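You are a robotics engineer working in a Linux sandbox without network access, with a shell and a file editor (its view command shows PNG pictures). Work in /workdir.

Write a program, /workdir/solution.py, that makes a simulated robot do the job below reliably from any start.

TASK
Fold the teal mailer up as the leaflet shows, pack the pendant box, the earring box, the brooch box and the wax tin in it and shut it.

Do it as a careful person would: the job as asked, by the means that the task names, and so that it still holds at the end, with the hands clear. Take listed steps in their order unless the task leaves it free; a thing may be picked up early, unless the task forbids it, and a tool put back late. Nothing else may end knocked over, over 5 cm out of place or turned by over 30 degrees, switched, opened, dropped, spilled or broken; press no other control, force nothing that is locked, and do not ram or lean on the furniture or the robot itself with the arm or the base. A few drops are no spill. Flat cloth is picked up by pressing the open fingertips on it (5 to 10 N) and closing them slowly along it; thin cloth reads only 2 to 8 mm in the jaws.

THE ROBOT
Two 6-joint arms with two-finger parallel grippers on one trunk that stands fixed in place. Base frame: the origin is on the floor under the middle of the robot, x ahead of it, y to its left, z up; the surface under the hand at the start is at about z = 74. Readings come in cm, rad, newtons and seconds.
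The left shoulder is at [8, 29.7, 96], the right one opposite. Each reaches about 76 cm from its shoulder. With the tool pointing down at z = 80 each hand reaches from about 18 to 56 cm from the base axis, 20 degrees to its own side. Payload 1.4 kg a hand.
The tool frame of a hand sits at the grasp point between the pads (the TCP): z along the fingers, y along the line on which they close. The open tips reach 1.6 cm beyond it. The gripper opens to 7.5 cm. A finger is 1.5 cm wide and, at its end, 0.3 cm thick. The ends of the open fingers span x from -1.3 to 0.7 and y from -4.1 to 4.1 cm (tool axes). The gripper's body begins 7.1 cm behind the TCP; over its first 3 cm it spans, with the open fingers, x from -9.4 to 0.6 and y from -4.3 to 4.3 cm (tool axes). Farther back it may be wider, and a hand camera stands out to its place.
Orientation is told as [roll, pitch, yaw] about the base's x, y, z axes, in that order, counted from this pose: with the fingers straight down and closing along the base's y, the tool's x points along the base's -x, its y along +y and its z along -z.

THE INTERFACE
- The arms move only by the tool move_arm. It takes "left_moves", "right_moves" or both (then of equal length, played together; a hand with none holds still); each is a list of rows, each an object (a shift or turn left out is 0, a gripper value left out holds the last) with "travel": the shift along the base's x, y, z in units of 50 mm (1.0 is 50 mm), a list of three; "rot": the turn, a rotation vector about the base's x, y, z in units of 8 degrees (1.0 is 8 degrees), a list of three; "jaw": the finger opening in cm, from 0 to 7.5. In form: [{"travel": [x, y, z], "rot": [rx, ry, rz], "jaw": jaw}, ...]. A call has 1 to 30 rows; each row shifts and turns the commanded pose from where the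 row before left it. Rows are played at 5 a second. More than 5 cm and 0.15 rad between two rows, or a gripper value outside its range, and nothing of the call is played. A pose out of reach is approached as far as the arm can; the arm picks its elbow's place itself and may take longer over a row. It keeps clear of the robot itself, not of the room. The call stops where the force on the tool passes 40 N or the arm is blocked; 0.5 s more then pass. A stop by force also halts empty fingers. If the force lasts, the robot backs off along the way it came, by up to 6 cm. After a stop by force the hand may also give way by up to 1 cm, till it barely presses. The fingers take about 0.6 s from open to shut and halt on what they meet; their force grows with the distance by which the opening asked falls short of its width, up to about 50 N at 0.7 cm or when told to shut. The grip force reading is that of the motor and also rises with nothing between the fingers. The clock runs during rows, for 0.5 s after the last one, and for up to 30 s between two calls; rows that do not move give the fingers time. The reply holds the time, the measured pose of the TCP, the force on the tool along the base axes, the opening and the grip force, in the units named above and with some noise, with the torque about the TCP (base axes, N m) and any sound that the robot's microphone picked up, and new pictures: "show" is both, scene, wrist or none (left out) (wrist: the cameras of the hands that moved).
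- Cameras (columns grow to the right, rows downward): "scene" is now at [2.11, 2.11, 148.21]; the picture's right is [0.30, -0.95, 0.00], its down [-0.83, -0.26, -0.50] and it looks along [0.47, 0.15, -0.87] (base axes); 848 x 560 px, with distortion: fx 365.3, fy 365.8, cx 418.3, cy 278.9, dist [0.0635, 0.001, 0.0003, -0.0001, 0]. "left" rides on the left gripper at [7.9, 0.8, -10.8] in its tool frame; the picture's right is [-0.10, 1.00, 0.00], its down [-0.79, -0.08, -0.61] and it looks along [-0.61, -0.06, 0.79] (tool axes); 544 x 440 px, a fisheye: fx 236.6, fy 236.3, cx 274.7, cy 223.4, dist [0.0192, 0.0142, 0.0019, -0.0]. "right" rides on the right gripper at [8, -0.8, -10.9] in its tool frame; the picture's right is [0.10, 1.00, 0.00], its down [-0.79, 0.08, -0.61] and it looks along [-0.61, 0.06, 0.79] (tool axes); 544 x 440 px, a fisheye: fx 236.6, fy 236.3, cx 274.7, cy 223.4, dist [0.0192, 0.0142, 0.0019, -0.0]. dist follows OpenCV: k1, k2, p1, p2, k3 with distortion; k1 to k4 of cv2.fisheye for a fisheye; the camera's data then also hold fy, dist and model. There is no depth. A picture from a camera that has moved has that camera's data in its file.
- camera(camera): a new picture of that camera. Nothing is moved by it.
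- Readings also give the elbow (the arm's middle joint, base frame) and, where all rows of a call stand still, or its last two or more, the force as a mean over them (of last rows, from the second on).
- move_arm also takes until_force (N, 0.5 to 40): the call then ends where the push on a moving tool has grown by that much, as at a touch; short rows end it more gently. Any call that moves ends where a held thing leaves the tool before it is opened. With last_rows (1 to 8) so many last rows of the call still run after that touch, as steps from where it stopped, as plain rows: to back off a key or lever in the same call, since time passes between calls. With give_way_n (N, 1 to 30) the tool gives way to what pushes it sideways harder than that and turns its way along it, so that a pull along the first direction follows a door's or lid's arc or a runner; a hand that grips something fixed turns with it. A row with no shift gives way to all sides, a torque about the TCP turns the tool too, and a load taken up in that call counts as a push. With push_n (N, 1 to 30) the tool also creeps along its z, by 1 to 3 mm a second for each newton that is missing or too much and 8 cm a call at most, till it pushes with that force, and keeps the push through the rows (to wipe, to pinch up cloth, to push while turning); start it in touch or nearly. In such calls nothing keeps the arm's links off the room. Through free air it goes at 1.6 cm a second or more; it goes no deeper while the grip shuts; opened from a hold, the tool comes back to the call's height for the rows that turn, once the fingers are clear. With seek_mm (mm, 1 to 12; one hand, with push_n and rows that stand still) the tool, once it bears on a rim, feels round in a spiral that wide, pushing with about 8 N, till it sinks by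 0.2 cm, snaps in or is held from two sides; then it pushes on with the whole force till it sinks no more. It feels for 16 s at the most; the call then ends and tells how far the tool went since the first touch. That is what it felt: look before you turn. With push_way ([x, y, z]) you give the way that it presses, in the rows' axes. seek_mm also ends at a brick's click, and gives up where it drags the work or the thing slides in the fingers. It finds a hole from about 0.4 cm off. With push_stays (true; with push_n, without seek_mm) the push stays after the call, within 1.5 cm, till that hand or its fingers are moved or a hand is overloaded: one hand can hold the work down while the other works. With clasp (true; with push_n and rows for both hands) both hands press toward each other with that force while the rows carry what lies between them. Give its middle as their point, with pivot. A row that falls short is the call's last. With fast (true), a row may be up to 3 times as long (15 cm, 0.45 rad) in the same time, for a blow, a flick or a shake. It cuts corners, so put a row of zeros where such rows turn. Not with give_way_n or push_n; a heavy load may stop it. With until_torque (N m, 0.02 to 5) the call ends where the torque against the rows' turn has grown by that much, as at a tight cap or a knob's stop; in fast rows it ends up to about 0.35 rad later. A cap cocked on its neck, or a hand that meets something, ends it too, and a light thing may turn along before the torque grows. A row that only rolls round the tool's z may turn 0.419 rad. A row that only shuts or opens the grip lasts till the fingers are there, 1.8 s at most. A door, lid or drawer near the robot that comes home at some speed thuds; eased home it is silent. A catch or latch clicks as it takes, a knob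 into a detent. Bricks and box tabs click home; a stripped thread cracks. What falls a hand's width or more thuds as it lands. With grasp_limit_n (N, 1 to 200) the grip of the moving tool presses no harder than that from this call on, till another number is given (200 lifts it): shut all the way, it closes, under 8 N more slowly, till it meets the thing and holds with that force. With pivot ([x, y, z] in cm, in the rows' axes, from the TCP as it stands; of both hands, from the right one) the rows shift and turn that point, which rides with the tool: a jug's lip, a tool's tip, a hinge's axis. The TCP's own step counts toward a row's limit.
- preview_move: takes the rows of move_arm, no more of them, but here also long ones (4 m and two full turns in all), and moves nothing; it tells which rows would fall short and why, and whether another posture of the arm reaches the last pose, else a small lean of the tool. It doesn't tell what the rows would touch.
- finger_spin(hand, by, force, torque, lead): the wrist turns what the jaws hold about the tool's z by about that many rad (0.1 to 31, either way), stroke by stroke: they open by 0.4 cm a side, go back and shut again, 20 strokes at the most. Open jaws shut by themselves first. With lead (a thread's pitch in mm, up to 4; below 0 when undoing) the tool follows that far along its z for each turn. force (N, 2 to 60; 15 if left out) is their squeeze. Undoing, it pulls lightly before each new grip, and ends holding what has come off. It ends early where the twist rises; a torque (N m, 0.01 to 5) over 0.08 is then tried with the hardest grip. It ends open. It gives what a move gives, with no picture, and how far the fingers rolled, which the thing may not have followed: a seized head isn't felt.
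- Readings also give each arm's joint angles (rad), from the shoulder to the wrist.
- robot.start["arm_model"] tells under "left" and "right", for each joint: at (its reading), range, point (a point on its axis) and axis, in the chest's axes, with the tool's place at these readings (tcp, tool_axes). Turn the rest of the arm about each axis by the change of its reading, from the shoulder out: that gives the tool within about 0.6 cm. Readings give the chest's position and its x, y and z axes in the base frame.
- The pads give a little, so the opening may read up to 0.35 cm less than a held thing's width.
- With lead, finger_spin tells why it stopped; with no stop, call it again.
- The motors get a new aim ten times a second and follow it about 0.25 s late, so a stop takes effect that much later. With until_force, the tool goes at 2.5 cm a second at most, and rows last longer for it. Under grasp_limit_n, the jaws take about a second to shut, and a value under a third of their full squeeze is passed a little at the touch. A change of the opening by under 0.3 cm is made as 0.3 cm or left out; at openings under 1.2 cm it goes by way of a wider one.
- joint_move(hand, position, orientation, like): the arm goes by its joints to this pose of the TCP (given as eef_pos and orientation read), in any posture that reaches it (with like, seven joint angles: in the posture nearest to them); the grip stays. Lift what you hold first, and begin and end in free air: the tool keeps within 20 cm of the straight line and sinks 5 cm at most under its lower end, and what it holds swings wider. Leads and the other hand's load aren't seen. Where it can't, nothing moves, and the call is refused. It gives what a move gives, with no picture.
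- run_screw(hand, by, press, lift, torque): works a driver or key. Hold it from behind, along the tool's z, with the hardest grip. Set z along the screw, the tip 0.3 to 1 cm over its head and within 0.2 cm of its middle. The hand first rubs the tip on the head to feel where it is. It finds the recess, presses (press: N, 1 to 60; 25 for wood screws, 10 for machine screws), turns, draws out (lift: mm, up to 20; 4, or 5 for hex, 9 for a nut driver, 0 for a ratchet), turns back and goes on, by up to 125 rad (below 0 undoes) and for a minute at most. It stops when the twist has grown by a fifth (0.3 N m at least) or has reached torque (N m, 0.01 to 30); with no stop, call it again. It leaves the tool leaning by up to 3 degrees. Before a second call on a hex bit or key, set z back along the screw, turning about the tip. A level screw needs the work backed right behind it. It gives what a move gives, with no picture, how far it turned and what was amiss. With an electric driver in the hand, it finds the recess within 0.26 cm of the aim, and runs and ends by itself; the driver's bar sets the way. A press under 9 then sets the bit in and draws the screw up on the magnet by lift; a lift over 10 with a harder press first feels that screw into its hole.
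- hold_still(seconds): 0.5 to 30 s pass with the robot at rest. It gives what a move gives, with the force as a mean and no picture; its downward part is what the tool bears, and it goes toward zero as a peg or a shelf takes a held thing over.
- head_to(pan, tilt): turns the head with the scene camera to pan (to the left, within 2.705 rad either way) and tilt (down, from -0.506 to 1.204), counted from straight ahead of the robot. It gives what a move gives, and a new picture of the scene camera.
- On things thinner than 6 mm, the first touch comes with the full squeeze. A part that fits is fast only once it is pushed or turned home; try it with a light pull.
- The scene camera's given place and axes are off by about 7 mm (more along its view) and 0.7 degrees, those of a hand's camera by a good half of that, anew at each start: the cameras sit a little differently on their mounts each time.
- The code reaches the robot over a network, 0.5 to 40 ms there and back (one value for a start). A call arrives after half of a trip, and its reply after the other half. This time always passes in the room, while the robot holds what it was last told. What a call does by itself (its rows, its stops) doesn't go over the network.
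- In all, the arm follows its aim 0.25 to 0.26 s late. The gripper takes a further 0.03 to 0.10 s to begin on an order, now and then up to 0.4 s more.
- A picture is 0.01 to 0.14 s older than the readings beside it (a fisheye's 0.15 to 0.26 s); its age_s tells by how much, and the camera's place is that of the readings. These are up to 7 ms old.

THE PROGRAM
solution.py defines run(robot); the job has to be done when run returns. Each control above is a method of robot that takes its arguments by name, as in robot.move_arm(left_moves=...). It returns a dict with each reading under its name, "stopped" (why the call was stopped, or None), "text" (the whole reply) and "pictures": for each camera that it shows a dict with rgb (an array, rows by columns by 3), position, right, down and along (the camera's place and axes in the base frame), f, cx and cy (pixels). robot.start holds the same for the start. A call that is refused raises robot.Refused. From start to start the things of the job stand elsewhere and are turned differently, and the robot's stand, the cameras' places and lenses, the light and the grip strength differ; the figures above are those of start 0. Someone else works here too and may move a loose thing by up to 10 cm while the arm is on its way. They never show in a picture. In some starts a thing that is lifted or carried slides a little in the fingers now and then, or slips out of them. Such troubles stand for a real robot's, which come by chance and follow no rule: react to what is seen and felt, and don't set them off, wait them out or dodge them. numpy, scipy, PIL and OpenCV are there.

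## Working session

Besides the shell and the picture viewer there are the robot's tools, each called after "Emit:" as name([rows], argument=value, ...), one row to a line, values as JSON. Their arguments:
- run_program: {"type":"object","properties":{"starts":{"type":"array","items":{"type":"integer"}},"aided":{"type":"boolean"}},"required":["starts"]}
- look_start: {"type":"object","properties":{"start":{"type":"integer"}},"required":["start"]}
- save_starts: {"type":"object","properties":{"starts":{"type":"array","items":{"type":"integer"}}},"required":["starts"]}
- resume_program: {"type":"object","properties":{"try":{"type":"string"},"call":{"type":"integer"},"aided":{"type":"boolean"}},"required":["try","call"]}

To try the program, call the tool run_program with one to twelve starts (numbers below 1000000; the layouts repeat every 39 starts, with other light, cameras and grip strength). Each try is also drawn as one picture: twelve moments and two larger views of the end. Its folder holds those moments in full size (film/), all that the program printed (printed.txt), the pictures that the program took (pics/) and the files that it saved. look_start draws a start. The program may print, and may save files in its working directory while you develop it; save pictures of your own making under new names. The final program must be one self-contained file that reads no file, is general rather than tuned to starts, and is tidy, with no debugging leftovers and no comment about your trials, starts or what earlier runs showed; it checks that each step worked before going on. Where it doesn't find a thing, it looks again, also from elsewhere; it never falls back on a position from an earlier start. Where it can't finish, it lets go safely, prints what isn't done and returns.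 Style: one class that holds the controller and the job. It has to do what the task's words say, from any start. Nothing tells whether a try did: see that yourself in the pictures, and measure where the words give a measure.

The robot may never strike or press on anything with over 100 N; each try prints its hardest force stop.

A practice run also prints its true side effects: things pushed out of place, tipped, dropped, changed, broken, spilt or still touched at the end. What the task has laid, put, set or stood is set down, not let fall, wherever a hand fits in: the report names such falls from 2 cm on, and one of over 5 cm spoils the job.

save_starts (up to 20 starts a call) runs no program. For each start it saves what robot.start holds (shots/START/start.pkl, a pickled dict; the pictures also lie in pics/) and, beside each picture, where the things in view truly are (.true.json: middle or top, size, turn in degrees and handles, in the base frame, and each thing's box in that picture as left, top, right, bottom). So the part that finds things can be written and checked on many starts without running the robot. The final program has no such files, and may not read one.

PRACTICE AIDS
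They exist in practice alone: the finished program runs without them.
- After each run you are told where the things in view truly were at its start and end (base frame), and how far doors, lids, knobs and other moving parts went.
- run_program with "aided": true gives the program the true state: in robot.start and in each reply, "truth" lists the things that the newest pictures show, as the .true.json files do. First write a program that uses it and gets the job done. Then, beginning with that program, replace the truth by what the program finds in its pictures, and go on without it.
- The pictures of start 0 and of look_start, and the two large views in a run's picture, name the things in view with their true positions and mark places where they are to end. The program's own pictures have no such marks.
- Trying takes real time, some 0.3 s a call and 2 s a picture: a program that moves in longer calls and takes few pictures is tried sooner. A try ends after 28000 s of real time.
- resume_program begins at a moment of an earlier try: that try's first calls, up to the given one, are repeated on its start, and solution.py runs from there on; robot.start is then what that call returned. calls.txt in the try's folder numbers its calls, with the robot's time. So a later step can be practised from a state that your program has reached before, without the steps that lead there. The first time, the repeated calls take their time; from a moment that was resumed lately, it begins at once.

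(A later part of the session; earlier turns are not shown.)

```bash
cd /workdir; cut -c1-190 runs/067_start4/log.txt | head -50; echo ......; grep -vE "^[0-9]+ " runs/067_start34/log.txt | grep -E "BAD|TROUBLE|wrist|FAILED" | cut -c1-200 | head -40;  grep -E "^[0-9]+ " runs/067_start34/log.txt | tr '\n' ';'
```

```text
   [54] t65 P[48.9 -5.4 -0.9] err [0. 0. 0.] |  | fit 0.008 cpu 7
1 lay the things ready
  wrist wax tin was [71.8  9.9 58.9] got None true [ 71.6   9.8 -77.9]
  TROUBLE the wax tin is not where it was set_aside:1324 > pick:1289
   [63] t87 P[48.9 -5.4 -0.9] err [-0.  0.  0.] |  | fit 0.009 cpu 3
2 lay the things ready #1
  wrist wax tin was [71.8  9.9 63.5] got None true [ 71.6   9.8 -77.9]
  TROUBLE the jaws missed the wax tin set_aside:1324 > pick:1295
   [74] t112 P[48.8 -5.4 -0.9] err [-0.   0.   0.1] |  | fit 0.009 cpu 4
3 lay the things ready #2
  wrist pendant box was [57.  17.3 36. ] got [56.9 17.6 35.4] true [  56.9   17.3 -143.9]
   [88] t138 P[48.8 -5.4 -0.8] err [-0.   0.   0.1] |  | fit 0.010 cpu 4
4 lay the things ready #3
  wrist wax tin was [73.3  9.9 63.5] got None true [ 73.2   9.8 -70.9]
  TROUBLE the wax tin is not where it was set_aside:1324 > pick:1289
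   [96] t156 P[48.8 -5.4 -0.9] err [-0. -0.  0.] |  | fit 0.009 cpu 4
5 lay the things ready #4
  wrist wax tin was [73.3  9.9 35.4] got None true [ 73.2   9.8 -70.9]
  TROUBLE the jaws missed the wax tin set_aside:1324 > pick:1295
   [107] t182 P[48.8 -5.4 -0.9] err [-0.  0.  0.] |  | fit 0.009 cpu 4
6 lay the things ready #5
  wrist brooch box was [ 44.7 -30.3 162.1] got [ 44.6 -30.3 161.9] true [ 44.7 -30.3 -17.9]
   [121] t209 P[48.9 -5.4 -0.9] err [-0.  0. -0.] |  | fit 0.010 cpu 4
7 lay the things ready #6
  wrist earring box was [ 68.3 -24.6 102.9] got [ 68.2 -24.7 103.3] true [ 68.2 -24.6 102.1]
   [135] t238 P[48.8 -5.4 -0.9] err [-0.  0.  0.] |  | fit 0.009 cpu 4
8 push the mailer into place
   [143] t262 P[42.1  0.2 -8.3] err [-0.1  0.1  0. ] |  | fit 0.007 cpu 8
9 push the mailer into place #1
   [150] t284 P[40.9 -0.2 -0.7] err [0.  0.1 0. ] |  | fit 0.006 cpu 5
10 prise up a wing
   [164] t311 P[41.  -0.2 -0.9] err [-0.1 -0.  -0.1] | Lwing=14? | fit 0.007 cpu 4
11 lift the lid
   [178] t354 P[40.8 -0.2  0.2] err [-0.   0.1 -0. ] | back=41? Lwing=17? | fit 0.011 cpu 8
12 raise the back wall
   [193] t402 P[40.7 -0.2  0.6] err [-0.1  0.   0. ] | back=79? lid=6? | fit 0.011 cpu 8
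13 raise the front wall
   [211] t454 P[40.9 -0.3 -0.1] err [0.1 0.  0.1] | front=80? back=66? | fit 0.013 cpu 8
14 fold the left back ear in
   [225] t499 P[40.9 -0.3 -0. ] err [0.1 0.  0.1] | back=69? LbackE=76? | fit 0.014 cpu 4
15 fold the left front ear in
   [239] t540 P[40.9 -0.3 -0.1] err [0.1 0.  0.1] | front=77? lid=3? LfrontE=79 | fit 0.014 cpu 5
16 fold the right back ear in
   [253] t583 P[40.9 -0.3 -0.1] err [0.1 0.  0.1] | RbackE=78? | fit 0.014 cpu 4
17 fold the right front ear in
   [267] t624 P[40.9 -0.3 -0.1] err [0.1 0.1 0. ] | RfrontE=80 | fit 0.014 cpu 5
18 lift the left wall
   [283] t666 P[40.8 -0.4 -0.1] err [0.1 0.  0. ] | back=72? Louter=48 | BAD Linner 8/1 | fit 0.015 cpu 5
19 crease the left wall
   [302] t713 P[40.8 -0.4 -0.2] err [0.  0.  0.1] | Louter=35 Ltop=52 | BAD Ltop 42/52, Linner 11/1 | fit 0.016 cpu 5
......
  wrist brooch box was [ 74.2 -17.2 124.5] got [ 74.  -17.2 129.7] true [ 74.  -17.  120.9]
  wrist pendant box was [58.3  4.  57.8] got None true [  66.8    8.3 -119.1]
  TROUBLE the pendant box is not where it was set_aside:1324 > pick:1289
  wrist pendant box was [67.1  8.3 59.4] got [66.5  9.  66.8] true [  66.8    8.3 -119.1]
  wrist wax tin was [46.2 11.6 37.8] got [45.9 11.8 69.2] true [ 46.   11.5 161.9]
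  wrist earring box was [ 69.6 -39.   32.6] got [ 69.4 -39.4  31.7] true [ 69.4 -38.9  32.9]
   [516] t1214 P[42.8 -0.3 -0.9] err [ 0.2  0.  -0.2] | Louter=47 | BAD Linner 9/1 | fit 0.013 cpu 8
   [559] t1315 P[42.6 -0.1 -1.3] err [ 0.2  0.1 -0.4] | front=87? back=87? LfrontE=89 LbackE=88? Louter=90 Ltop=80 Linner=99 Lwing=11 | BAD LfrontE 96/89, Ltop 93/80, Linner 81/99 | fit 0.011 cpu 5
   [583] t1372 P[42.8  0.1 -1.1] err [ 0.2  0.  -0.2] | RfrontE=84 RbackE=84 Router=47 | BAD Rinner 9/1 | fit 0.011 cpu 4
   [624] t1463 P[41.8 -0.5 -2.1] err [ 0.2  0.1 -0.2] | LfrontE=92? RfrontE=89 RbackE=89 Router=90 Ltop=92 Rtop=80 Linner=88 Rinner=100 | BAD Rtop 90/80, Rinner 90/100 | fit 0.012 cpu 8
   [632] t1484 P[41.7 -0.5 -2.2] err [ 0.3  0.1 -0.4] | Rtop=95 Rinner=84 | BAD Rinner 90/84 | fit 0.011 cpu 4
  wrist wax tin was [ 48.4  30.9 -32.6] got [47.2 31.   4.2] true [  48.2   30.8 -174.1]
  TROUBLE the wax tin is not where it was pack:1333 > pick:1289
   [640] t1497 P[41.7 -0.5 -2.1] err [ 0.3  0.1 -0.4] |  | BAD Rinner 90/84 | fit 0.012 cpu 4
  wrist wax tin was [48.4 30.9 68.2] got [ 47.1  31.  -28.7] true [  48.2   30.8 -174.1]
   [655] t1526 P[41.7 -0.5 -2.2] err [ 0.3  0.1 -0.4] |  | BAD Rinner 90/84 | fit 0.012 cpu 4
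  wrist brooch box was [ 52.3 -39.1  79.8] got [ 52.1 -39.1  82.1] true [ 52.3 -39.   79.9]
   [670] t1556 P[41.8 -0.5 -2.1] err [ 0.2  0.1 -0.2] |  | BAD Rinner 30/84 | fit 0.030 cpu 7
   [693] t1606 P[41.6 -0.9 -3.6] err [ 0.2  0.  -0.2] | Rtop=92 Rinner=87 | BAD Ltop 97/91, Rinner 28/87 | fit 0.030 cpu 8
   [716] t1658 P[41.1 -1.5 -4.1] err [ 0.2  0.  -0.1] |  | BAD Ltop 99/90, Rtop 86/92, Linner 84/89, Rinner 39/87 | fit 0.031 cpu 8
   [725] t1680 P[42.4 -0.3 -1.2] err [ 0.2  0.1 -0.1] | front=90 RbackE=96? | BAD Ltop 99/90, Rtop 84/92, Linner 84/90, Rinner 36/87 | fit 0.031 cpu 4
   [748] t1727 P[42.2 -0.8 -2.6] err [ 0.2  0.1 -0.4] | RbackE=90? Ltop=89 Linner=90 | BAD Ltop 102/89, Linner 84/90, Rinner 34/87 | fit 0.031 cpu 7
1 lay the things ready;2 lay the things ready #1;3 lay the things ready #2;4 lay the things ready #3;5 lay the things ready #4;6 push the mailer into place;7 push the mailer into place #1;8 push the mailer into place #2;9 push the mailer into place #3;10 push the mailer into place #4;11 push the mailer into place #5;12 push the mailer into place #6;13 prise up a wing;14 lift the lid;15 raise the back wall;16 push the mailer into place #7;17 push the mailer into place #8;18 push the mailer into place #9;19 push the mailer into place #10;20 push the mailer into place #11;21 push the mailer into place #12;22 push the mailer into place #13;23 push the mailer into place #14;24 push the mailer into place #15;25 push the mailer into place #16;26 push the mailer into place #17;27 push the mailer into place #18;28 push the mailer into place #19;29 push the mailer into place #20;30 push the mailer into place #21;31 push the mailer into place #22;32 push the mailer into place #23;33 push the mailer into place #24;34 push the mailer into place #25;35 push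 the mailer into place #26;36 push the mailer into place #27;37 push the mailer into place #28;38 push the mailer into place #29;39 push the mailer into place #30;40 push the mailer into place #31;41 push the mailer into place #32;42 push the mailer into place #33;43 push the mailer into place #34;44 push the mailer into place #35;45 raise the front wall;46 draw the mailer into place;47 fold the left back ear in;48 fold the left front ear in;49 fold the right back ear in;50 fold the right front ear in;51 lift the left wall;52 crease the left wall;53 roll the left wall in;54 press the left tab home;55 lift the right wall;56 crease the right wall;57 roll the right wall in;58 press the right tab home;59 pack the wax tin;60 pack the wax tin #1;61 pack the brooch box;62 roll the right wall in #1;63 roll the right wall in #2;64 draw the mailer into place #1;65 roll the right wall in #3;
```

```bash
cd /workdir; ls; ls dev; wc -l dev/p[0-9]_*.py; tar czf bak/dev_067.tgz dev/*.py dev/*.sh
```

```text
bak
dev
pics
runs
shots
solution.py
start0
v.png
alldry.py
cam.py
d.sh
devtail.py
dry.py
e0.py
e1.py
e2.py
e3.py
e4.py
e5.py
e6.py
e7.py
e8.py
e9.py
ed.py
far.py
geo.py
hs.py
job.py
kin.py
layouts.pkl
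lib0.py
mk.sh
mklay.py
p1_head.py
p2_arm.py
p3_cal.py
p4_see.py
p5_move.py
p6_fold.py
p7_pack.py
p8_shut.py
p9_main.py
rec.py
rng.py
sheet.py
t1.py
t2.py
t3.py
t4.py
v1.py
v2.py
v3.py
v4.py
v9.py
vall.py
vf.py
vis0.py
vis1.py
vk.py
vp.py
vst.py
vt.py
  293 dev/p1_head.py
  251 dev/p2_arm.py
  178 dev/p3_cal.py
  143 dev/p4_see.py
  124 dev/p5_move.py
  224 dev/p6_fold.py
  127 dev/p7_pack.py
   59 dev/p8_shut.py
   96 dev/p9_main.py
 1495 total
```

```bash
cd /workdir/dev; cat p1_head.py p2_arm.py
```

```text
"""Folds the teal mailer up, packs the four things in it and shuts it.

Lengths are in cm and angles in degrees, joint angles in rad. The mailer's frame has its origin
on the table under the middle of the floor panel, u toward the lid and v to the left. Strokes
are written for the left hand and mirrored for the right one.
"""
import re
from collections import Counter
from contextlib import suppress
from itertools import islice, product

import cv2
import numpy as np
from scipy.optimize import least_squares
from scipy.spatial import cKDTree
from scipy.spatial.transform import Rotation

TABLE = 74.0
CARD = 0.3
SIDE = {'left': 1, 'right': -1}
OTHER = {'left': 'right', 'right': 'left'}
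JOINTS = [0, 1, 3, 4, 5, 6]
DOWN = np.diag([-1.0, 1.0, -1.0])       # the tool's axes with the fingers straight down
TIP = np.array([0.2, 0.0, 1.6])         # between the fingertips, in the tool's frame
FREE = np.zeros(6)                      # a push: force, and torque about the TCP
STIFFNESS = np.array([15000, 25000, 14000, 1400, 1400, 670])     # of the joints, in N cm per rad
PLATE = np.array(list(product((10.5, 13.5, 16.5), range(-40, 41, 2), (78, 81.5, 84, 87))))      # the robot's own front

# The mailer's left half: name -> (parent, hinge runs along, hinge's place, outline when flat).
CUT = {
    'floor': (None, None, 0, [(-5.15, 8.83), (5.15, 8.83)]),
    'front': ('floor', 'v', -5.15, [(-9.4, 0), (-9.55, 0.55), (-9.95, 0.95), (-10.5, 1.1), (-10.5, 8.5), (-5.15, 8.5)]),
    'back': ('floor', 'v', 5.15, [(5.15, 8.5), (10.47, 8.5)]),
    'lid': ('back', 'v', 10.47, [(10.47, 7.72), (20.43, 7.72)]),
    'tuck': ('lid', 'v', 20.43, [(20.43, 7.27), (23.2, 7.27), (24.1, 7.0), (24.8, 6.3), (25.1, 5.3)]),
    'front ear': ('front', 'u', 8.5, [(-10.37, 8.5), (-10.13, 10.85), (-8.7, 13.2), (-5.8, 13.2), (-5.5, 12.9), (-5.5, 8.5)]),
    'back ear': ('back', 'u', 8.5, [(5.5, 8.5), (5.5, 12.9), (5.8, 13.2), (8.7, 13.2), (10.13, 10.85), (10.37, 8.5)]),
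    'outer': ('floor', 'u', 8.83, [(-5.28, 8.83), (-5.28, 14.14), (5.28, 14.14), (5.28, 8.83)]),
    'top': ('outer', 'u', 14.14, [(-4.97, 14.14), (-4.93, 14.81), (4.93, 14.81), (4.97, 14.14)]),
    'inner': ('top', 'u', 14.81, [(-4.93, 14.81), (-4.63, 19.97), (4.63, 19.97), (4.93, 14.81)]),
    'wing': ('lid', 'u', 7.72, [(10.7, 7.72), (10.75, 8.4), (11.5, 9.4), (12.3, 10.3), (13.1, 11.05), (14.1, 11.7),
                                (15.2, 12.13), (18.3, 12.13), (19.85, 7.72)]),
}

THINGS = {'pendant box': (5.6, 4.0, 1.8), 'earring box': (4.0, 3.6, 1.8), 'brooch box': (4.8, 3.6, 1.8), 'wax tin': (3.8, 3.8, 1.7)}
WOOD = np.array([135, 108, 64])         # pictures are balanced to give the table this colour
HUES = {'pendant box': (-0.06, 0.11, -0.9), 'earring box': (0.135, -0.005, -0.1), 'brooch box': (0.02, -0.035, 0.2),
        'wax tin': (0.3, -0.06, -0.4)}
# Where the things go, in their order: u, v, the hand's pitch, and how far before the thing's middle the fingertips are.
SLOTS = {'wax tin': (2.4, 3.2, 43, 0.6), 'brooch box': (2.4, -3.2, 43, 0.6),
         'pendant box': (-1.8, 2.7, 27, 0.1), 'earring box': (-1.8, -3.5, 27, 0.1)}
BENCH = np.array([42.0, 0.0, 0.0])      # the place where both hands reach all round the mailer


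class Trouble(Exception):
    """A step did not work and cannot be mended."""


def spin(vector):
    """The rotation matrix of a rotation vector in rad."""
    angle = np.linalg.norm(vector)
    if angle < 1e-12:
        return np.eye(3)
    x, y, z = np.asarray(vector) / angle
    k = np.array([[0, -z, y], [z, 0, -x], [-y, x, 0]])
    return np.eye(3) + np.sin(angle) * k + (1 - np.cos(angle)) * k @ k


def rx(a):
    return spin([np.radians(a), 0, 0])


def ry(a):
    return spin([0, np.radians(a), 0])


def rz(a):
    return spin([0, 0, np.radians(a)])


def cos(a):
    return np.cos(np.radians(a))


def sin(a):
    return np.sin(np.radians(a))


def wrap(a):
    return (a + 180) % 360 - 180


def turn_between(start, end):
    return Rotation.from_matrix(end @ start.T).as_rotvec()


def upright(matrix):
    """The rotation nearest to a matrix of rounded figures."""
    u, _, vt = np.linalg.svd(matrix)
    return u @ vt


def lean(out=0, ahead=0, turn=0):
    """The left hand's axes: turned about its fingers, then with the wrist toward the robot, then outward."""
    return rx(-out) @ ry(-ahead) @ rz(turn) @ DOWN


def lowest(axes, y=0):
    """The lowest point of a fingertip in the tool's frame, for the left hand with these axes."""
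    return TIP - np.array([0.5, 0.15, 0]) * np.clip(10 * axes[2], -1, 1) + [0, y, 0]


def make_panels():
    """All panels: name -> (parent, point on the hinge, axis that folds it up, anticlockwise outline)."""
    panels = {}
    for name, (parent, along, place, half) in CUT.items():
        half = np.array(half, float)
        if along == 'u':
            shapes = {f'{hand} {name}': (parent if parent in panels else f'{hand} {parent}', [0, s * place, CARD / 2],
                                         [s, 0, 0], half * [1, s]) for hand, s in SIDE.items()}
        else:
            whole = np.vstack([half, (half[half[:, 1] > 0] * [1, -1])[::-1]])
            shapes = {name: (parent, [place, 0, CARD / 2], [0, -np.sign(place), 0], whole)}
        for key, (parent, point, axis, outline) in shapes.items():
            if cv2.contourArea(outline.astype(np.float32), oriented=True) < 0:
                outline = outline[::-1]
            panels[key] = (parent, np.array(point, float), np.array(axis, float), outline)
    return panels


def make_edges():
    """Short pieces of the card's cut edges and creases: panel, middle when flat, half run, outward normal, whether cut."""
    panels, points, runs = [], [], []
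    for number, (_, _, _, outline) in enumerate(PANELS.values()):
        for a, b in zip(outline, np.roll(outline, -1, 0)):
            count = max(1, int(np.linalg.norm(b - a) / 0.5))
            for k in range(count):
                panels.append(number)
                points.append([*(a + (b - a) * (k + 0.5) / count), 0])
                runs.append([*((b - a) / count / 2), 0])
    normals = np.cross(runs, [0, 0, 1]) / np.linalg.norm(runs, axis=1)[:, None]
    return np.array(panels), np.array(points), np.array(runs), normals, panel_at(points + 0.5 * normals) < 0


def make_plan():
    """The flat card as a map with a pixel for each mm, which holds the panels' numbers."""
    plan = np.full((600, 600), -1, np.int16)
    for number, (_, _, _, outline) in enumerate(PANELS.values()):
        cv2.fillPoly(plan, [np.round(10 * outline + 300).astype(np.int32)], number)
    return plan


def panel_at(points):
    u, v = np.moveaxis(np.clip(10 * points[..., :2] + 300.5, 0, 599).astype(int), -1, 0)
    return PLAN[v, u]


PANELS = make_panels()
CREASES = list(PANELS)[1:]
PLAN = make_plan()
EDGE_PANEL, EDGE_POINT, EDGE_RUN, EDGE_NORMAL, EDGE_CUT = make_edges()


def fold(angles):
    """Every panel's rotation and shift from its flat place, for the given crease angles."""
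    poses = {None: (np.eye(3), np.zeros(3))}
    for name, (parent, point, axis, _) in PANELS.items():
        rot, shift = poses[parent]
        turn = spin(axis * np.radians(angles.get(name, 0)))
        poses[name] = (rot @ turn, shift + rot @ (point - turn @ point))
    return poses


def frame(place):
    """Rotation and origin of a frame on the table, given as x, y and turn."""
    return rz(place[2]), np.array([place[0], place[1], TABLE])


def project(picture, points, eye=None):
    """Pixels of points in the base frame, seen from eye (place and axes) or from the picture's own."""
    place, axes = eye or picture['eye']
    local = (np.asarray(points, float) - place) @ axes
    x, y, z = local[..., 0], local[..., 1], local[..., 2]
    k = picture['dist']
    if picture['model'] == 'fisheye':
        r = np.hypot(x, y)
        t = np.arctan2(r, z)
        scale = t * (1 + t**2 * (k[0] + t**2 * (k[1] + t**2 * (k[2] + t**2 * k[3])))) / np.maximum(r, 1e-9)
        a, b = x * scale, y * scale
    else:
        x, y = x / z, y / z
        r2 = x * x + y * y
        scale = 1 + r2 * (k[0] + r2 * (k[1] + r2 * k[4]))
        a = x * scale + 2 * k[2] * x * y + k[3] * (r2 + 2 * x * x)
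        b = y * scale + k[2] * (r2 + 2 * y * y) + 2 * k[3] * x * y
    return np.stack([picture['cx'] + picture['f'] * a, picture['cy'] + picture['fy'] * b], -1)


def sample(image, pixels):
    pixels = pixels.astype(np.float32)
    return cv2.remap(image, pixels[..., 0], pixels[..., 1], cv2.INTER_LINEAR)


def hues(colours, blur):
    """Redness, blueness and brightness of balanced colours."""
    r, g, b = cv2.split(cv2.GaussianBlur(colours, (0, 0), blur))
    total = r + g + b + 25
    return (r - g) / total, (b - g) / total, np.log(total / np.float32(WOOD.sum() + 25))


def grid(xs, ys, height=0.0):
    """Points that high over the table, a row for each x."""
    return np.stack(np.meshgrid(xs, ys, [TABLE + height], indexing='ij'), -1)[:, :, 0]


def window(pixels, picture, margin):
    """The rows and columns of a picture round some pixels."""
    size = picture['rgb'].shape[1::-1]
    low = np.clip(pixels.reshape(-1, 2).min(0) - margin, 0, np.subtract(size, 4)).astype(int)
    high = np.clip(pixels.reshape(-1, 2).max(0) + margin, low + 4, size).astype(int)
    return slice(low[1], high[1]), slice(low[0], high[0])


def paint(part, shapes, streaks=()):
    """Paints shapes into a part of a picture and dark streaks over them, as softly as a camera sees them."""
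    rows, columns = part
    size = (columns.stop - columns.start, rows.stop - rows.start)
    canvas = np.zeros((3 * size[1], 3 * size[0]), np.uint8)
    for outlines, value in [(shape[None], 255) for shape in shapes] + [(streaks, 0)] * (len(streaks) > 0):
        cv2.fillPoly(canvas, ((outlines - [columns.start, rows.start]) * 48 + 16.5).astype(np.int32), value, shift=4)
    return cv2.GaussianBlur(cv2.resize(canvas, size, interpolation=cv2.INTER_AREA) / np.float32(255), (0, 0), 1.0)


def refine(misfit, x, steps, scales=(3, 2, 1, 1)):
    """Least squares for a misfit that is rough on a fine scale. Gives the best figures and their cost."""
    miss = misfit(x)
    for scale in scales:
        slopes = np.stack([misfit(x + step) - misfit(x - step) for step in np.diag(scale * steps / 2)], 1)
        shift = np.clip(np.linalg.lstsq(slopes, -miss, rcond=None)[0], -5, 5) * scale * steps
        x, miss = min([(x, miss)] + [(x + k * shift, misfit(x + k * shift)) for k in (0.4, 1, 2)],
                      key=lambda trial: trial[1] @ trial[1])
    return x, miss @ miss


def outline(name, spot, height):
    """The corners of a thing at a spot (x, y and turn), that high over the table."""
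    length, width, _ = THINGS[name]
    corners = ([(0.47 * cos(a), 0.47 * sin(a), 0) for a in range(0, 360, 20)] if length == width
               else [(0.5, 0.5, 0), (-0.5, 0.5, 0), (-0.5, -0.5, 0), (0.5, -0.5, 0)])
    rot, origin = frame(spot)
    return (np.array(corners) * [length, width, 0]) @ rot.T + origin + [0, 0, height]


def lay_out(angles, place):
    """The rotations and shifts that take the flat panels to where they are in the base frame."""
    rot, origin = frame(place)
    rots, shifts = zip(*list(fold(angles).values())[1:])
    return rot @ np.array(rots), np.array(shifts) @ rot.T + origin


def card_points(angles, place):
    """The points along all the card's edges in the base frame."""
    rots, shifts = lay_out(angles, place)
    return np.einsum('nij,nj->ni', rots[EDGE_PANEL], EDGE_POINT + [0, 0, CARD / 2]) + shifts[EDGE_PANEL]


def draw_card(picture, part, rots, shifts, offset=0):
    """The mailer as it would look in a part of a picture: its faces are teal, its cut edges are not."""
    rot, shift = rots[EDGE_PANEL], shifts[EDGE_PANEL]
    corners = np.stack([EDGE_POINT + k * EDGE_RUN + [0, 0, z] for k, z in ((-1, 0), (1, 0), (1, CARD), (-1, CARD))], 1)
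    corners = corners @ rot.transpose(0, 2, 1) + shift[:, None]
    pixels = project(picture, corners) + offset
    faces = [pixels[EDGE_PANEL == number, k] for number in range(len(PANELS)) for k in (0, 3)]
    eye, middle, normal = picture['eye'][0], corners.mean(1), np.einsum('nij,nj->ni', rot, EDGE_NORMAL)
    shown = EDGE_CUT & (((eye - middle) * normal).sum(1) > 0)
    start, end = ((points - shifts[:, None]) @ rots - [0, 0, CARD / 2] for points in ((middle + 0.1 * normal)[shown], eye))
    through = start[..., 2:] / (start[..., 2:] - end[..., 2:])
    shown[shown] = ~((through[..., 0] > 0) & (through[..., 0] < 1)
                     & (panel_at(start + through * (end - start)) == np.arange(len(PANELS))[:, None])).any(0)
    return paint(part, faces, pixels[shown])


def grazes(pose, points, margin):
    """Whether a hand in this pose comes that near to any of the points."""
    x, y, z = ((points - pose[0]) @ pose[1]).T
    depth = TIP[2] - z
    wide = np.where(depth > 7, 4.5, (pose[2] or 0) / 2 + 0.25 + 0.25 * depth)
    hand = ((depth > -margin) & (depth < 26) & (x < 0.7 + margin) & (np.abs(y) < wide + margin)
            & (-x < np.minimum(0.3 + 1.2 * depth, 9.5) + margin))
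    camera = np.linalg.norm([x - 8, y, z + 11], axis=0) < 2.5 + margin
    return (hand | camera | (np.linalg.norm([x + 4.4, y, z + 20], axis=0) < 8.5 + margin)).any()


class Job:
    def __init__(self, robot):
        self.robot = robot
        self.reading = robot.start
        self.arm = {hand: self.arm_model(hand) for hand in SIDE}
        self.flaws = {hand: np.zeros(15) for hand in SIDE}      # joint zeros, shoulder shift, camera mount
        self.scene_flaws = np.zeros(6)
        self.aim, self.joints, self.push = {}, {}, {}
        for hand in SIDE:
            self.take_aim(hand)
        self.mover = 'left'                                     # the hand that moved last
        self.gripping = dict.fromkeys(SIDE, False)
        self.clicks = 0                                         # how many have been heard
        self.tries = Counter()                                  # step -> how often it was begun
        self.round = 0                                          # how often the present step was tried before
        self.place = None                                       # the mailer's x, y and turn
        self.angles = dict.fromkeys(CREASES, 0.0)
        self.things = {}                                        # name -> x, y and turn
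        self.load = None                                        # the hand that carries a thing, and where it took it
        self.doubted = []                                       # spots just pushed at, or where a close look missed a thing
        self.packed = False
        self.pressed = set()                                    # the sides whose tab has been pressed home
        self.table = None                                       # its near edge, right end and left end
        self.leaflet = np.zeros((0, 3))                         # points along its foot
        self.offsets = np.zeros(4)                              # of the parked hands' pictures, in pixels
        self.backdrop = {}                                      # camera -> where it sees teal that is not the mailer

    # ---- the arms ----

    def arm_model(self, hand):
        start = self.robot.start
        model = start['arm_model'][hand]
        chest, axes = np.array(start['chest position']), np.array(start['chest axes']).T
        axis = np.array(model['axis'])[JOINTS] @ axes.T
        return {'at': np.array(model['at'])[JOINTS], 'range': np.array(model['range'])[JOINTS],
                'point': np.array(model['point'])[JOINTS] @ axes.T + chest,
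                'axis': axis / np.linalg.norm(axis, axis=1)[:, None],
                'tcp': axes @ model['tcp'] + chest, 'tool': upright(axes @ np.array(model['tool_axes']).T)}

    def forward(self, hand, q):
        """The TCP, the tool's axes and each joint's point and axis at these joint angles."""
        arm = self.arm[hand]
        rot, shift, points, axes = np.eye(3), np.zeros(3), [], []
        for point, axis, angle in zip(arm['point'], arm['axis'], q - arm['at']):
            points.append(rot @ point + shift)
            axes.append(rot @ axis)
            turn = spin(axis * angle)
            rot, shift = rot @ turn, shift + rot @ (point - turn @ point)
        return rot @ arm['tcp'] + shift, rot @ arm['tool'], np.array(points), np.array(axes)

    def inverse(self, hand, tcp, rot, seed=None):
        """The joint readings that truly give this pose, and how far they stay from the joints' ends."""
        arm, flaws = self.arm[hand], self.flaws[hand]
        zeros, tcp = np.radians(flaws[:6]), tcp - flaws[6:9]
        if seed is None:
            away = tcp - arm['point'][0]
            q = np.array([np.arctan2(away[1], away[0]) * arm['axis'][0][2], 0.9, 1.5, 0.6, 1.57, 0])
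            x = self.forward(hand, q)[1].T @ rot[:, 0]
            q[5] = np.arctan2(x[1], x[0]) * np.sign(arm['axis'][5] @ arm['tool'][:, 2])
        else:
            q = seed + zeros
        for _ in range(40):
            at, axes_at, points, axes = self.forward(hand, q)
            miss = np.r_[tcp - at, 20 * turn_between(axes_at, rot)]
            if np.linalg.norm(miss) < 0.005:
                break
            jacobian = np.vstack([np.cross(axes, at - points).T, 20 * axes.T])
            step = np.linalg.solve(jacobian.T @ jacobian + 0.3 * np.eye(6), jacobian.T @ miss)
            q = q + step * min(1, 0.5 / np.abs(step).max())
        q = q - zeros
        spare = min((q - arm['range'][:, 0]).min(), (arm['range'][:, 1] - q).min())
        return q, spare if np.linalg.norm(miss) < 0.05 else -1.0

    def read_joints(self, hand):
        return np.array(self.reading[f'{hand}_joint angles'])[JOINTS]

    def read_pose(self, hand):
        rot = Rotation.from_euler('xyz', self.reading[f'{hand}_orientation']).as_matrix() @ DOWN
        return np.array(self.reading[f'{hand}_eef_pos'], float), rot

    def true_pose(self, hand, q, flaws=None):
        flaws = self.flaws[hand] if flaws is None else flaws
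        tcp, rot, _, _ = self.forward(hand, q + np.radians(flaws[:6]))
        return tcp + flaws[6:9], rot

    def take_aim(self, hand):
        """After a stop, the arm is aimed at where it stands."""
        self.aim[hand], self.joints[hand], self.push[hand] = self.read_pose(hand), self.read_joints(hand), FREE

    def hand_pose(self, hand):
        """The TCP and the tool's axes as they truly are now."""
        q = self.read_joints(hand)
        tcp, rot = self.true_pose(hand, q)
        return tcp + self.read_pose(hand)[0] - self.forward(hand, q)[0], rot

    def play(self, paths, **options):
        """Plays lists of (joint angles, jaw, push), one for each hand that moves.

        The joints are springs, so a push is made by aiming them beyond their angles by its torque.
        """
        length = max(len(path) for path in paths.values())
        self.mover = next(iter(paths))
        if 'grasp_limit_n' in options:
            self.gripping[self.mover] = options['grasp_limit_n'] < 200
        for first in range(0, length, 30):
            moves, before = {}, (dict(self.aim), dict(self.joints), dict(self.push))
            for hand, path in paths.items():
                rows = moves[f'{hand}_moves'] = []
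                for k in range(first, min(first + 30, length)):
                    q, jaw, push = path[min(k, len(path) - 1)]
                    tcp, rot, points, axes = self.forward(hand, q)
                    torques = np.cross(axes, tcp - points) @ push[:3] + axes @ push[3:]
                    tcp, rot = self.forward(hand, q + torques / STIFFNESS)[:2]
                    rows.append({'travel': ((tcp - self.aim[hand][0]) / 5).tolist(),
                                 'rot': (np.degrees(turn_between(self.aim[hand][1], rot)) / 8).tolist()})
                    if jaw is not None:
                        rows[-1]['jaw'] = float(jaw)
                    self.aim[hand], self.joints[hand], self.push[hand] = (tcp, rot), q, push
            try:
                self.reading = self.robot.move_arm(**moves, **options)
            except self.robot.Refused as refusal:
                self.aim, self.joints, self.push = before
                raise Trouble(f'a move was refused ({refusal})') from None
            self.clicks += 'heard: click' in self.reading['text']
            stopped = self.reading['stopped']
            if stopped and 'left the tool' in stopped and self.load:
                self.load = None
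            elif stopped and 'left the tool' in stopped:
                # Only card has slid between the fingers: press again, and go on from that row.
                first += int(re.search(r'row (\d+)', stopped)[1])
                for hand in SIDE:
                    path = paths.get(hand, [(self.joints[hand], None, self.push[hand])])
                    q, jaw, push = path[min(first, len(path)) - 1]
                    paths[hand] = [(q, jaw, k * push) for k in (0, 0.25, 0.5, 0.75, 1)] + path[first:]
                    self.aim[hand] = self.read_pose(hand)
                return self.play(paths)
            if stopped or 'out of reach' in self.reading['text']:
                for hand in SIDE if stopped else paths:
                    self.take_aim(hand)
                raise Trouble(f'a move was cut short ({stopped or "out of reach"})')

    def line(self, hand, poses, step, start=None):
        """A path along straight lines through poses (TCP, axes, jaw, push), step cm a row."""
        q, _, push = start or (self.joints[hand], None, self.push[hand])
        tcp, rot = self.true_pose(hand, q)
        path = []
        for goal, axes, jaw, force in poses:
            turn = turn_between(rot, axes)
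            begin, end = tcp + rot @ TIP, goal + axes @ TIP
            count = int(max(1, np.ceil(np.linalg.norm(end - begin) / step - 0.01),
                            np.ceil(np.linalg.norm(turn) / 0.12 + np.linalg.norm((force - push)[:3]) / 4)))
            for k in np.arange(1, count + 1) / count:
                now = spin(turn * k) @ rot
                q, spare = self.inverse(hand, begin + (end - begin) * k - now @ TIP, now, q)
                if spare < 0:
                    raise Trouble(f'the {hand} hand cannot reach {np.round(end)}')
                path.append((q, jaw, push + (force - push) * k))
            tcp, rot, push = goal, axes, force
        return path

    def swing(self, hand, start, goal, height, jaw):
        """A path by the joints from one set of angles to another, with the fingertips kept that far over the table."""
        fine = [self.forward(hand, start + (goal - start) * k)[:2] for k in np.linspace(0, 1, 11)]
        count = 1 + int(10 * max(max(np.linalg.norm(b[0] - a[0]) / 3.5, np.linalg.norm(turn_between(a[1], b[1])) / 0.135)
                                 for a, b in zip(fine, fine[1:])))
        path = []
        for k in np.arange(1, count + 1) / count:
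            q = start + (goal - start) * k
            tcp, rot = self.true_pose(hand, q)
            sag = TABLE + height - (tcp + rot @ TIP)[2]
            if sag > 0.3:
                raised, spare = self.inverse(hand, tcp + [0, 0, sag], rot, q)
                q = raised if spare > 0 else q
            path.append((q, jaw, FREE))
        return path

    def to_base(self, hand, point, axes, jaw=None, force=(0, 0, 0), finger=TIP, place=None):
        """The pose that puts a point of the hand at a point of the mailer's frame, mirrored for the right hand."""
        mirror = np.diag([1.0, SIDE[hand], 1.0])
        rot, origin = frame(self.place if place is None else place)
        axes = rot @ mirror @ axes @ mirror
        arm, force = axes @ mirror @ finger, rot @ mirror @ force
        return origin + rot @ mirror @ point - arm, axes, jaw, np.r_[force, np.cross(arm, force)]

    def where(self, hand, finger=TIP):
        """Where a point of the hand is in the mailer's frame, mirrored for the right hand."""
        mirror = np.diag([1.0, SIDE[hand], 1.0])
        rot, origin = frame(self.place)
        tcp, axes = self.hand_pose(hand)
        return mirror @ rot.T @ (tcp + axes @ mirror @ finger - origin)

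    def follow(self, hand, poses, step=1.0, **options):
        self.play({hand: self.line(hand, poses, step)}, **options)

    def stroke(self, hand, stops, step=1.0, finger=TIP, **options):
        """Moves through stops (point, axes, and if need be jaw and force) of the mailer's frame."""
        self.follow(hand, [self.to_base(hand, *stop, finger=finger) for stop in stops], step, **options)

    def above(self, hand, tcp, rot, height):
        """The pose over this one with the fingertips that high, drawn toward the shoulder as far as its reach asks."""
        up = max(0, TABLE + height - (tcp + rot @ TIP)[2])
        home = (self.arm[hand]['point'][0] - tcp) * [1, 1, 0]
        for back in (0, 1, 2, 3.5, 5, 7, 10):
            over = tcp + [0, 0, up] + back * home / np.linalg.norm(home)
            q, spare = self.inverse(hand, over, rot)
            if spare > 0.02:
                return (over, rot, None, FREE), q
        raise Trouble(f'the {hand} hand cannot reach over {np.round(tcp)}')

    def travel(self, hand, pose, height=8.0):
        """Eases off, goes up to a free height, over to a pose and down to it."""
        here = self.true_pose(hand, self.joints[hand])
        eased = [(*here, None, FREE)] if self.push[hand].any() else []
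        path = self.line(hand, eased + [self.above(hand, *here, height)[0]], 2.5)
        path += self.swing(hand, path[-1][0], self.above(hand, *pose[:2], height)[1], height, pose[2])
        path += self.line(hand, [pose], 2.0, path[-1])
        self.play({hand: path})

    def reach(self, hand, point, axes, jaw=0, height=8.0, finger=TIP):
        self.travel(hand, self.to_base(hand, point, axes, jaw, finger=finger), height)

    def bear(self, hand, pressing, force):
        """Touches down gently and presses until the arm reads that force. Gives the push that does it."""
        push = force / 3
        self.follow(hand, [pressing(k * push) for k in (0, 0.3, 0.6, 0.6, 1)], 0.3)
        push += np.clip((force - self.reading[f'{hand}_force'][2]) / 1.3, -push, 0.6 * force)
        self.follow(hand, [pressing(push)])
        return push

    def hold_down(self, hand, u, v, axes, force, height=4.0):
        """Pins the card to the table with the shut fingertips."""
        finger = lowest(axes)
        self.reach(hand, [u, v, 1.2], axes, 0, height, finger)
        self.bear(hand, lambda push: self.to_base(hand, [u, v, CARD + 0.05], axes, 0, [0, 0, -push], finger), force)

    def let_go(self, hand):
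        """Opens the jaws where they are, and eases off."""
        jaw = np.clip(self.reading[f'{hand}_finger_gap'] + 0.8, 3, 7.5)
        self.play({hand: [(self.joints[hand], jaw, k * self.push[hand]) for k in (1, 0.7, 0.3, 0)]}, grasp_limit_n=200)

    def park(self, hand):
        """Takes a hand out of the way, to its own side."""
        tcp = np.array([28, 34 * SIDE[hand], TABLE + 21])
        if self.gripping[hand]:
            self.let_go(hand)
        if np.linalg.norm(self.true_pose(hand, self.joints[hand])[0] - tcp) > 0.1:
            self.travel(hand, (tcp, DOWN, 0, FREE), 12)

    def wait(self, seconds):
        self.reading = self.robot.hold_still(seconds=seconds)
```

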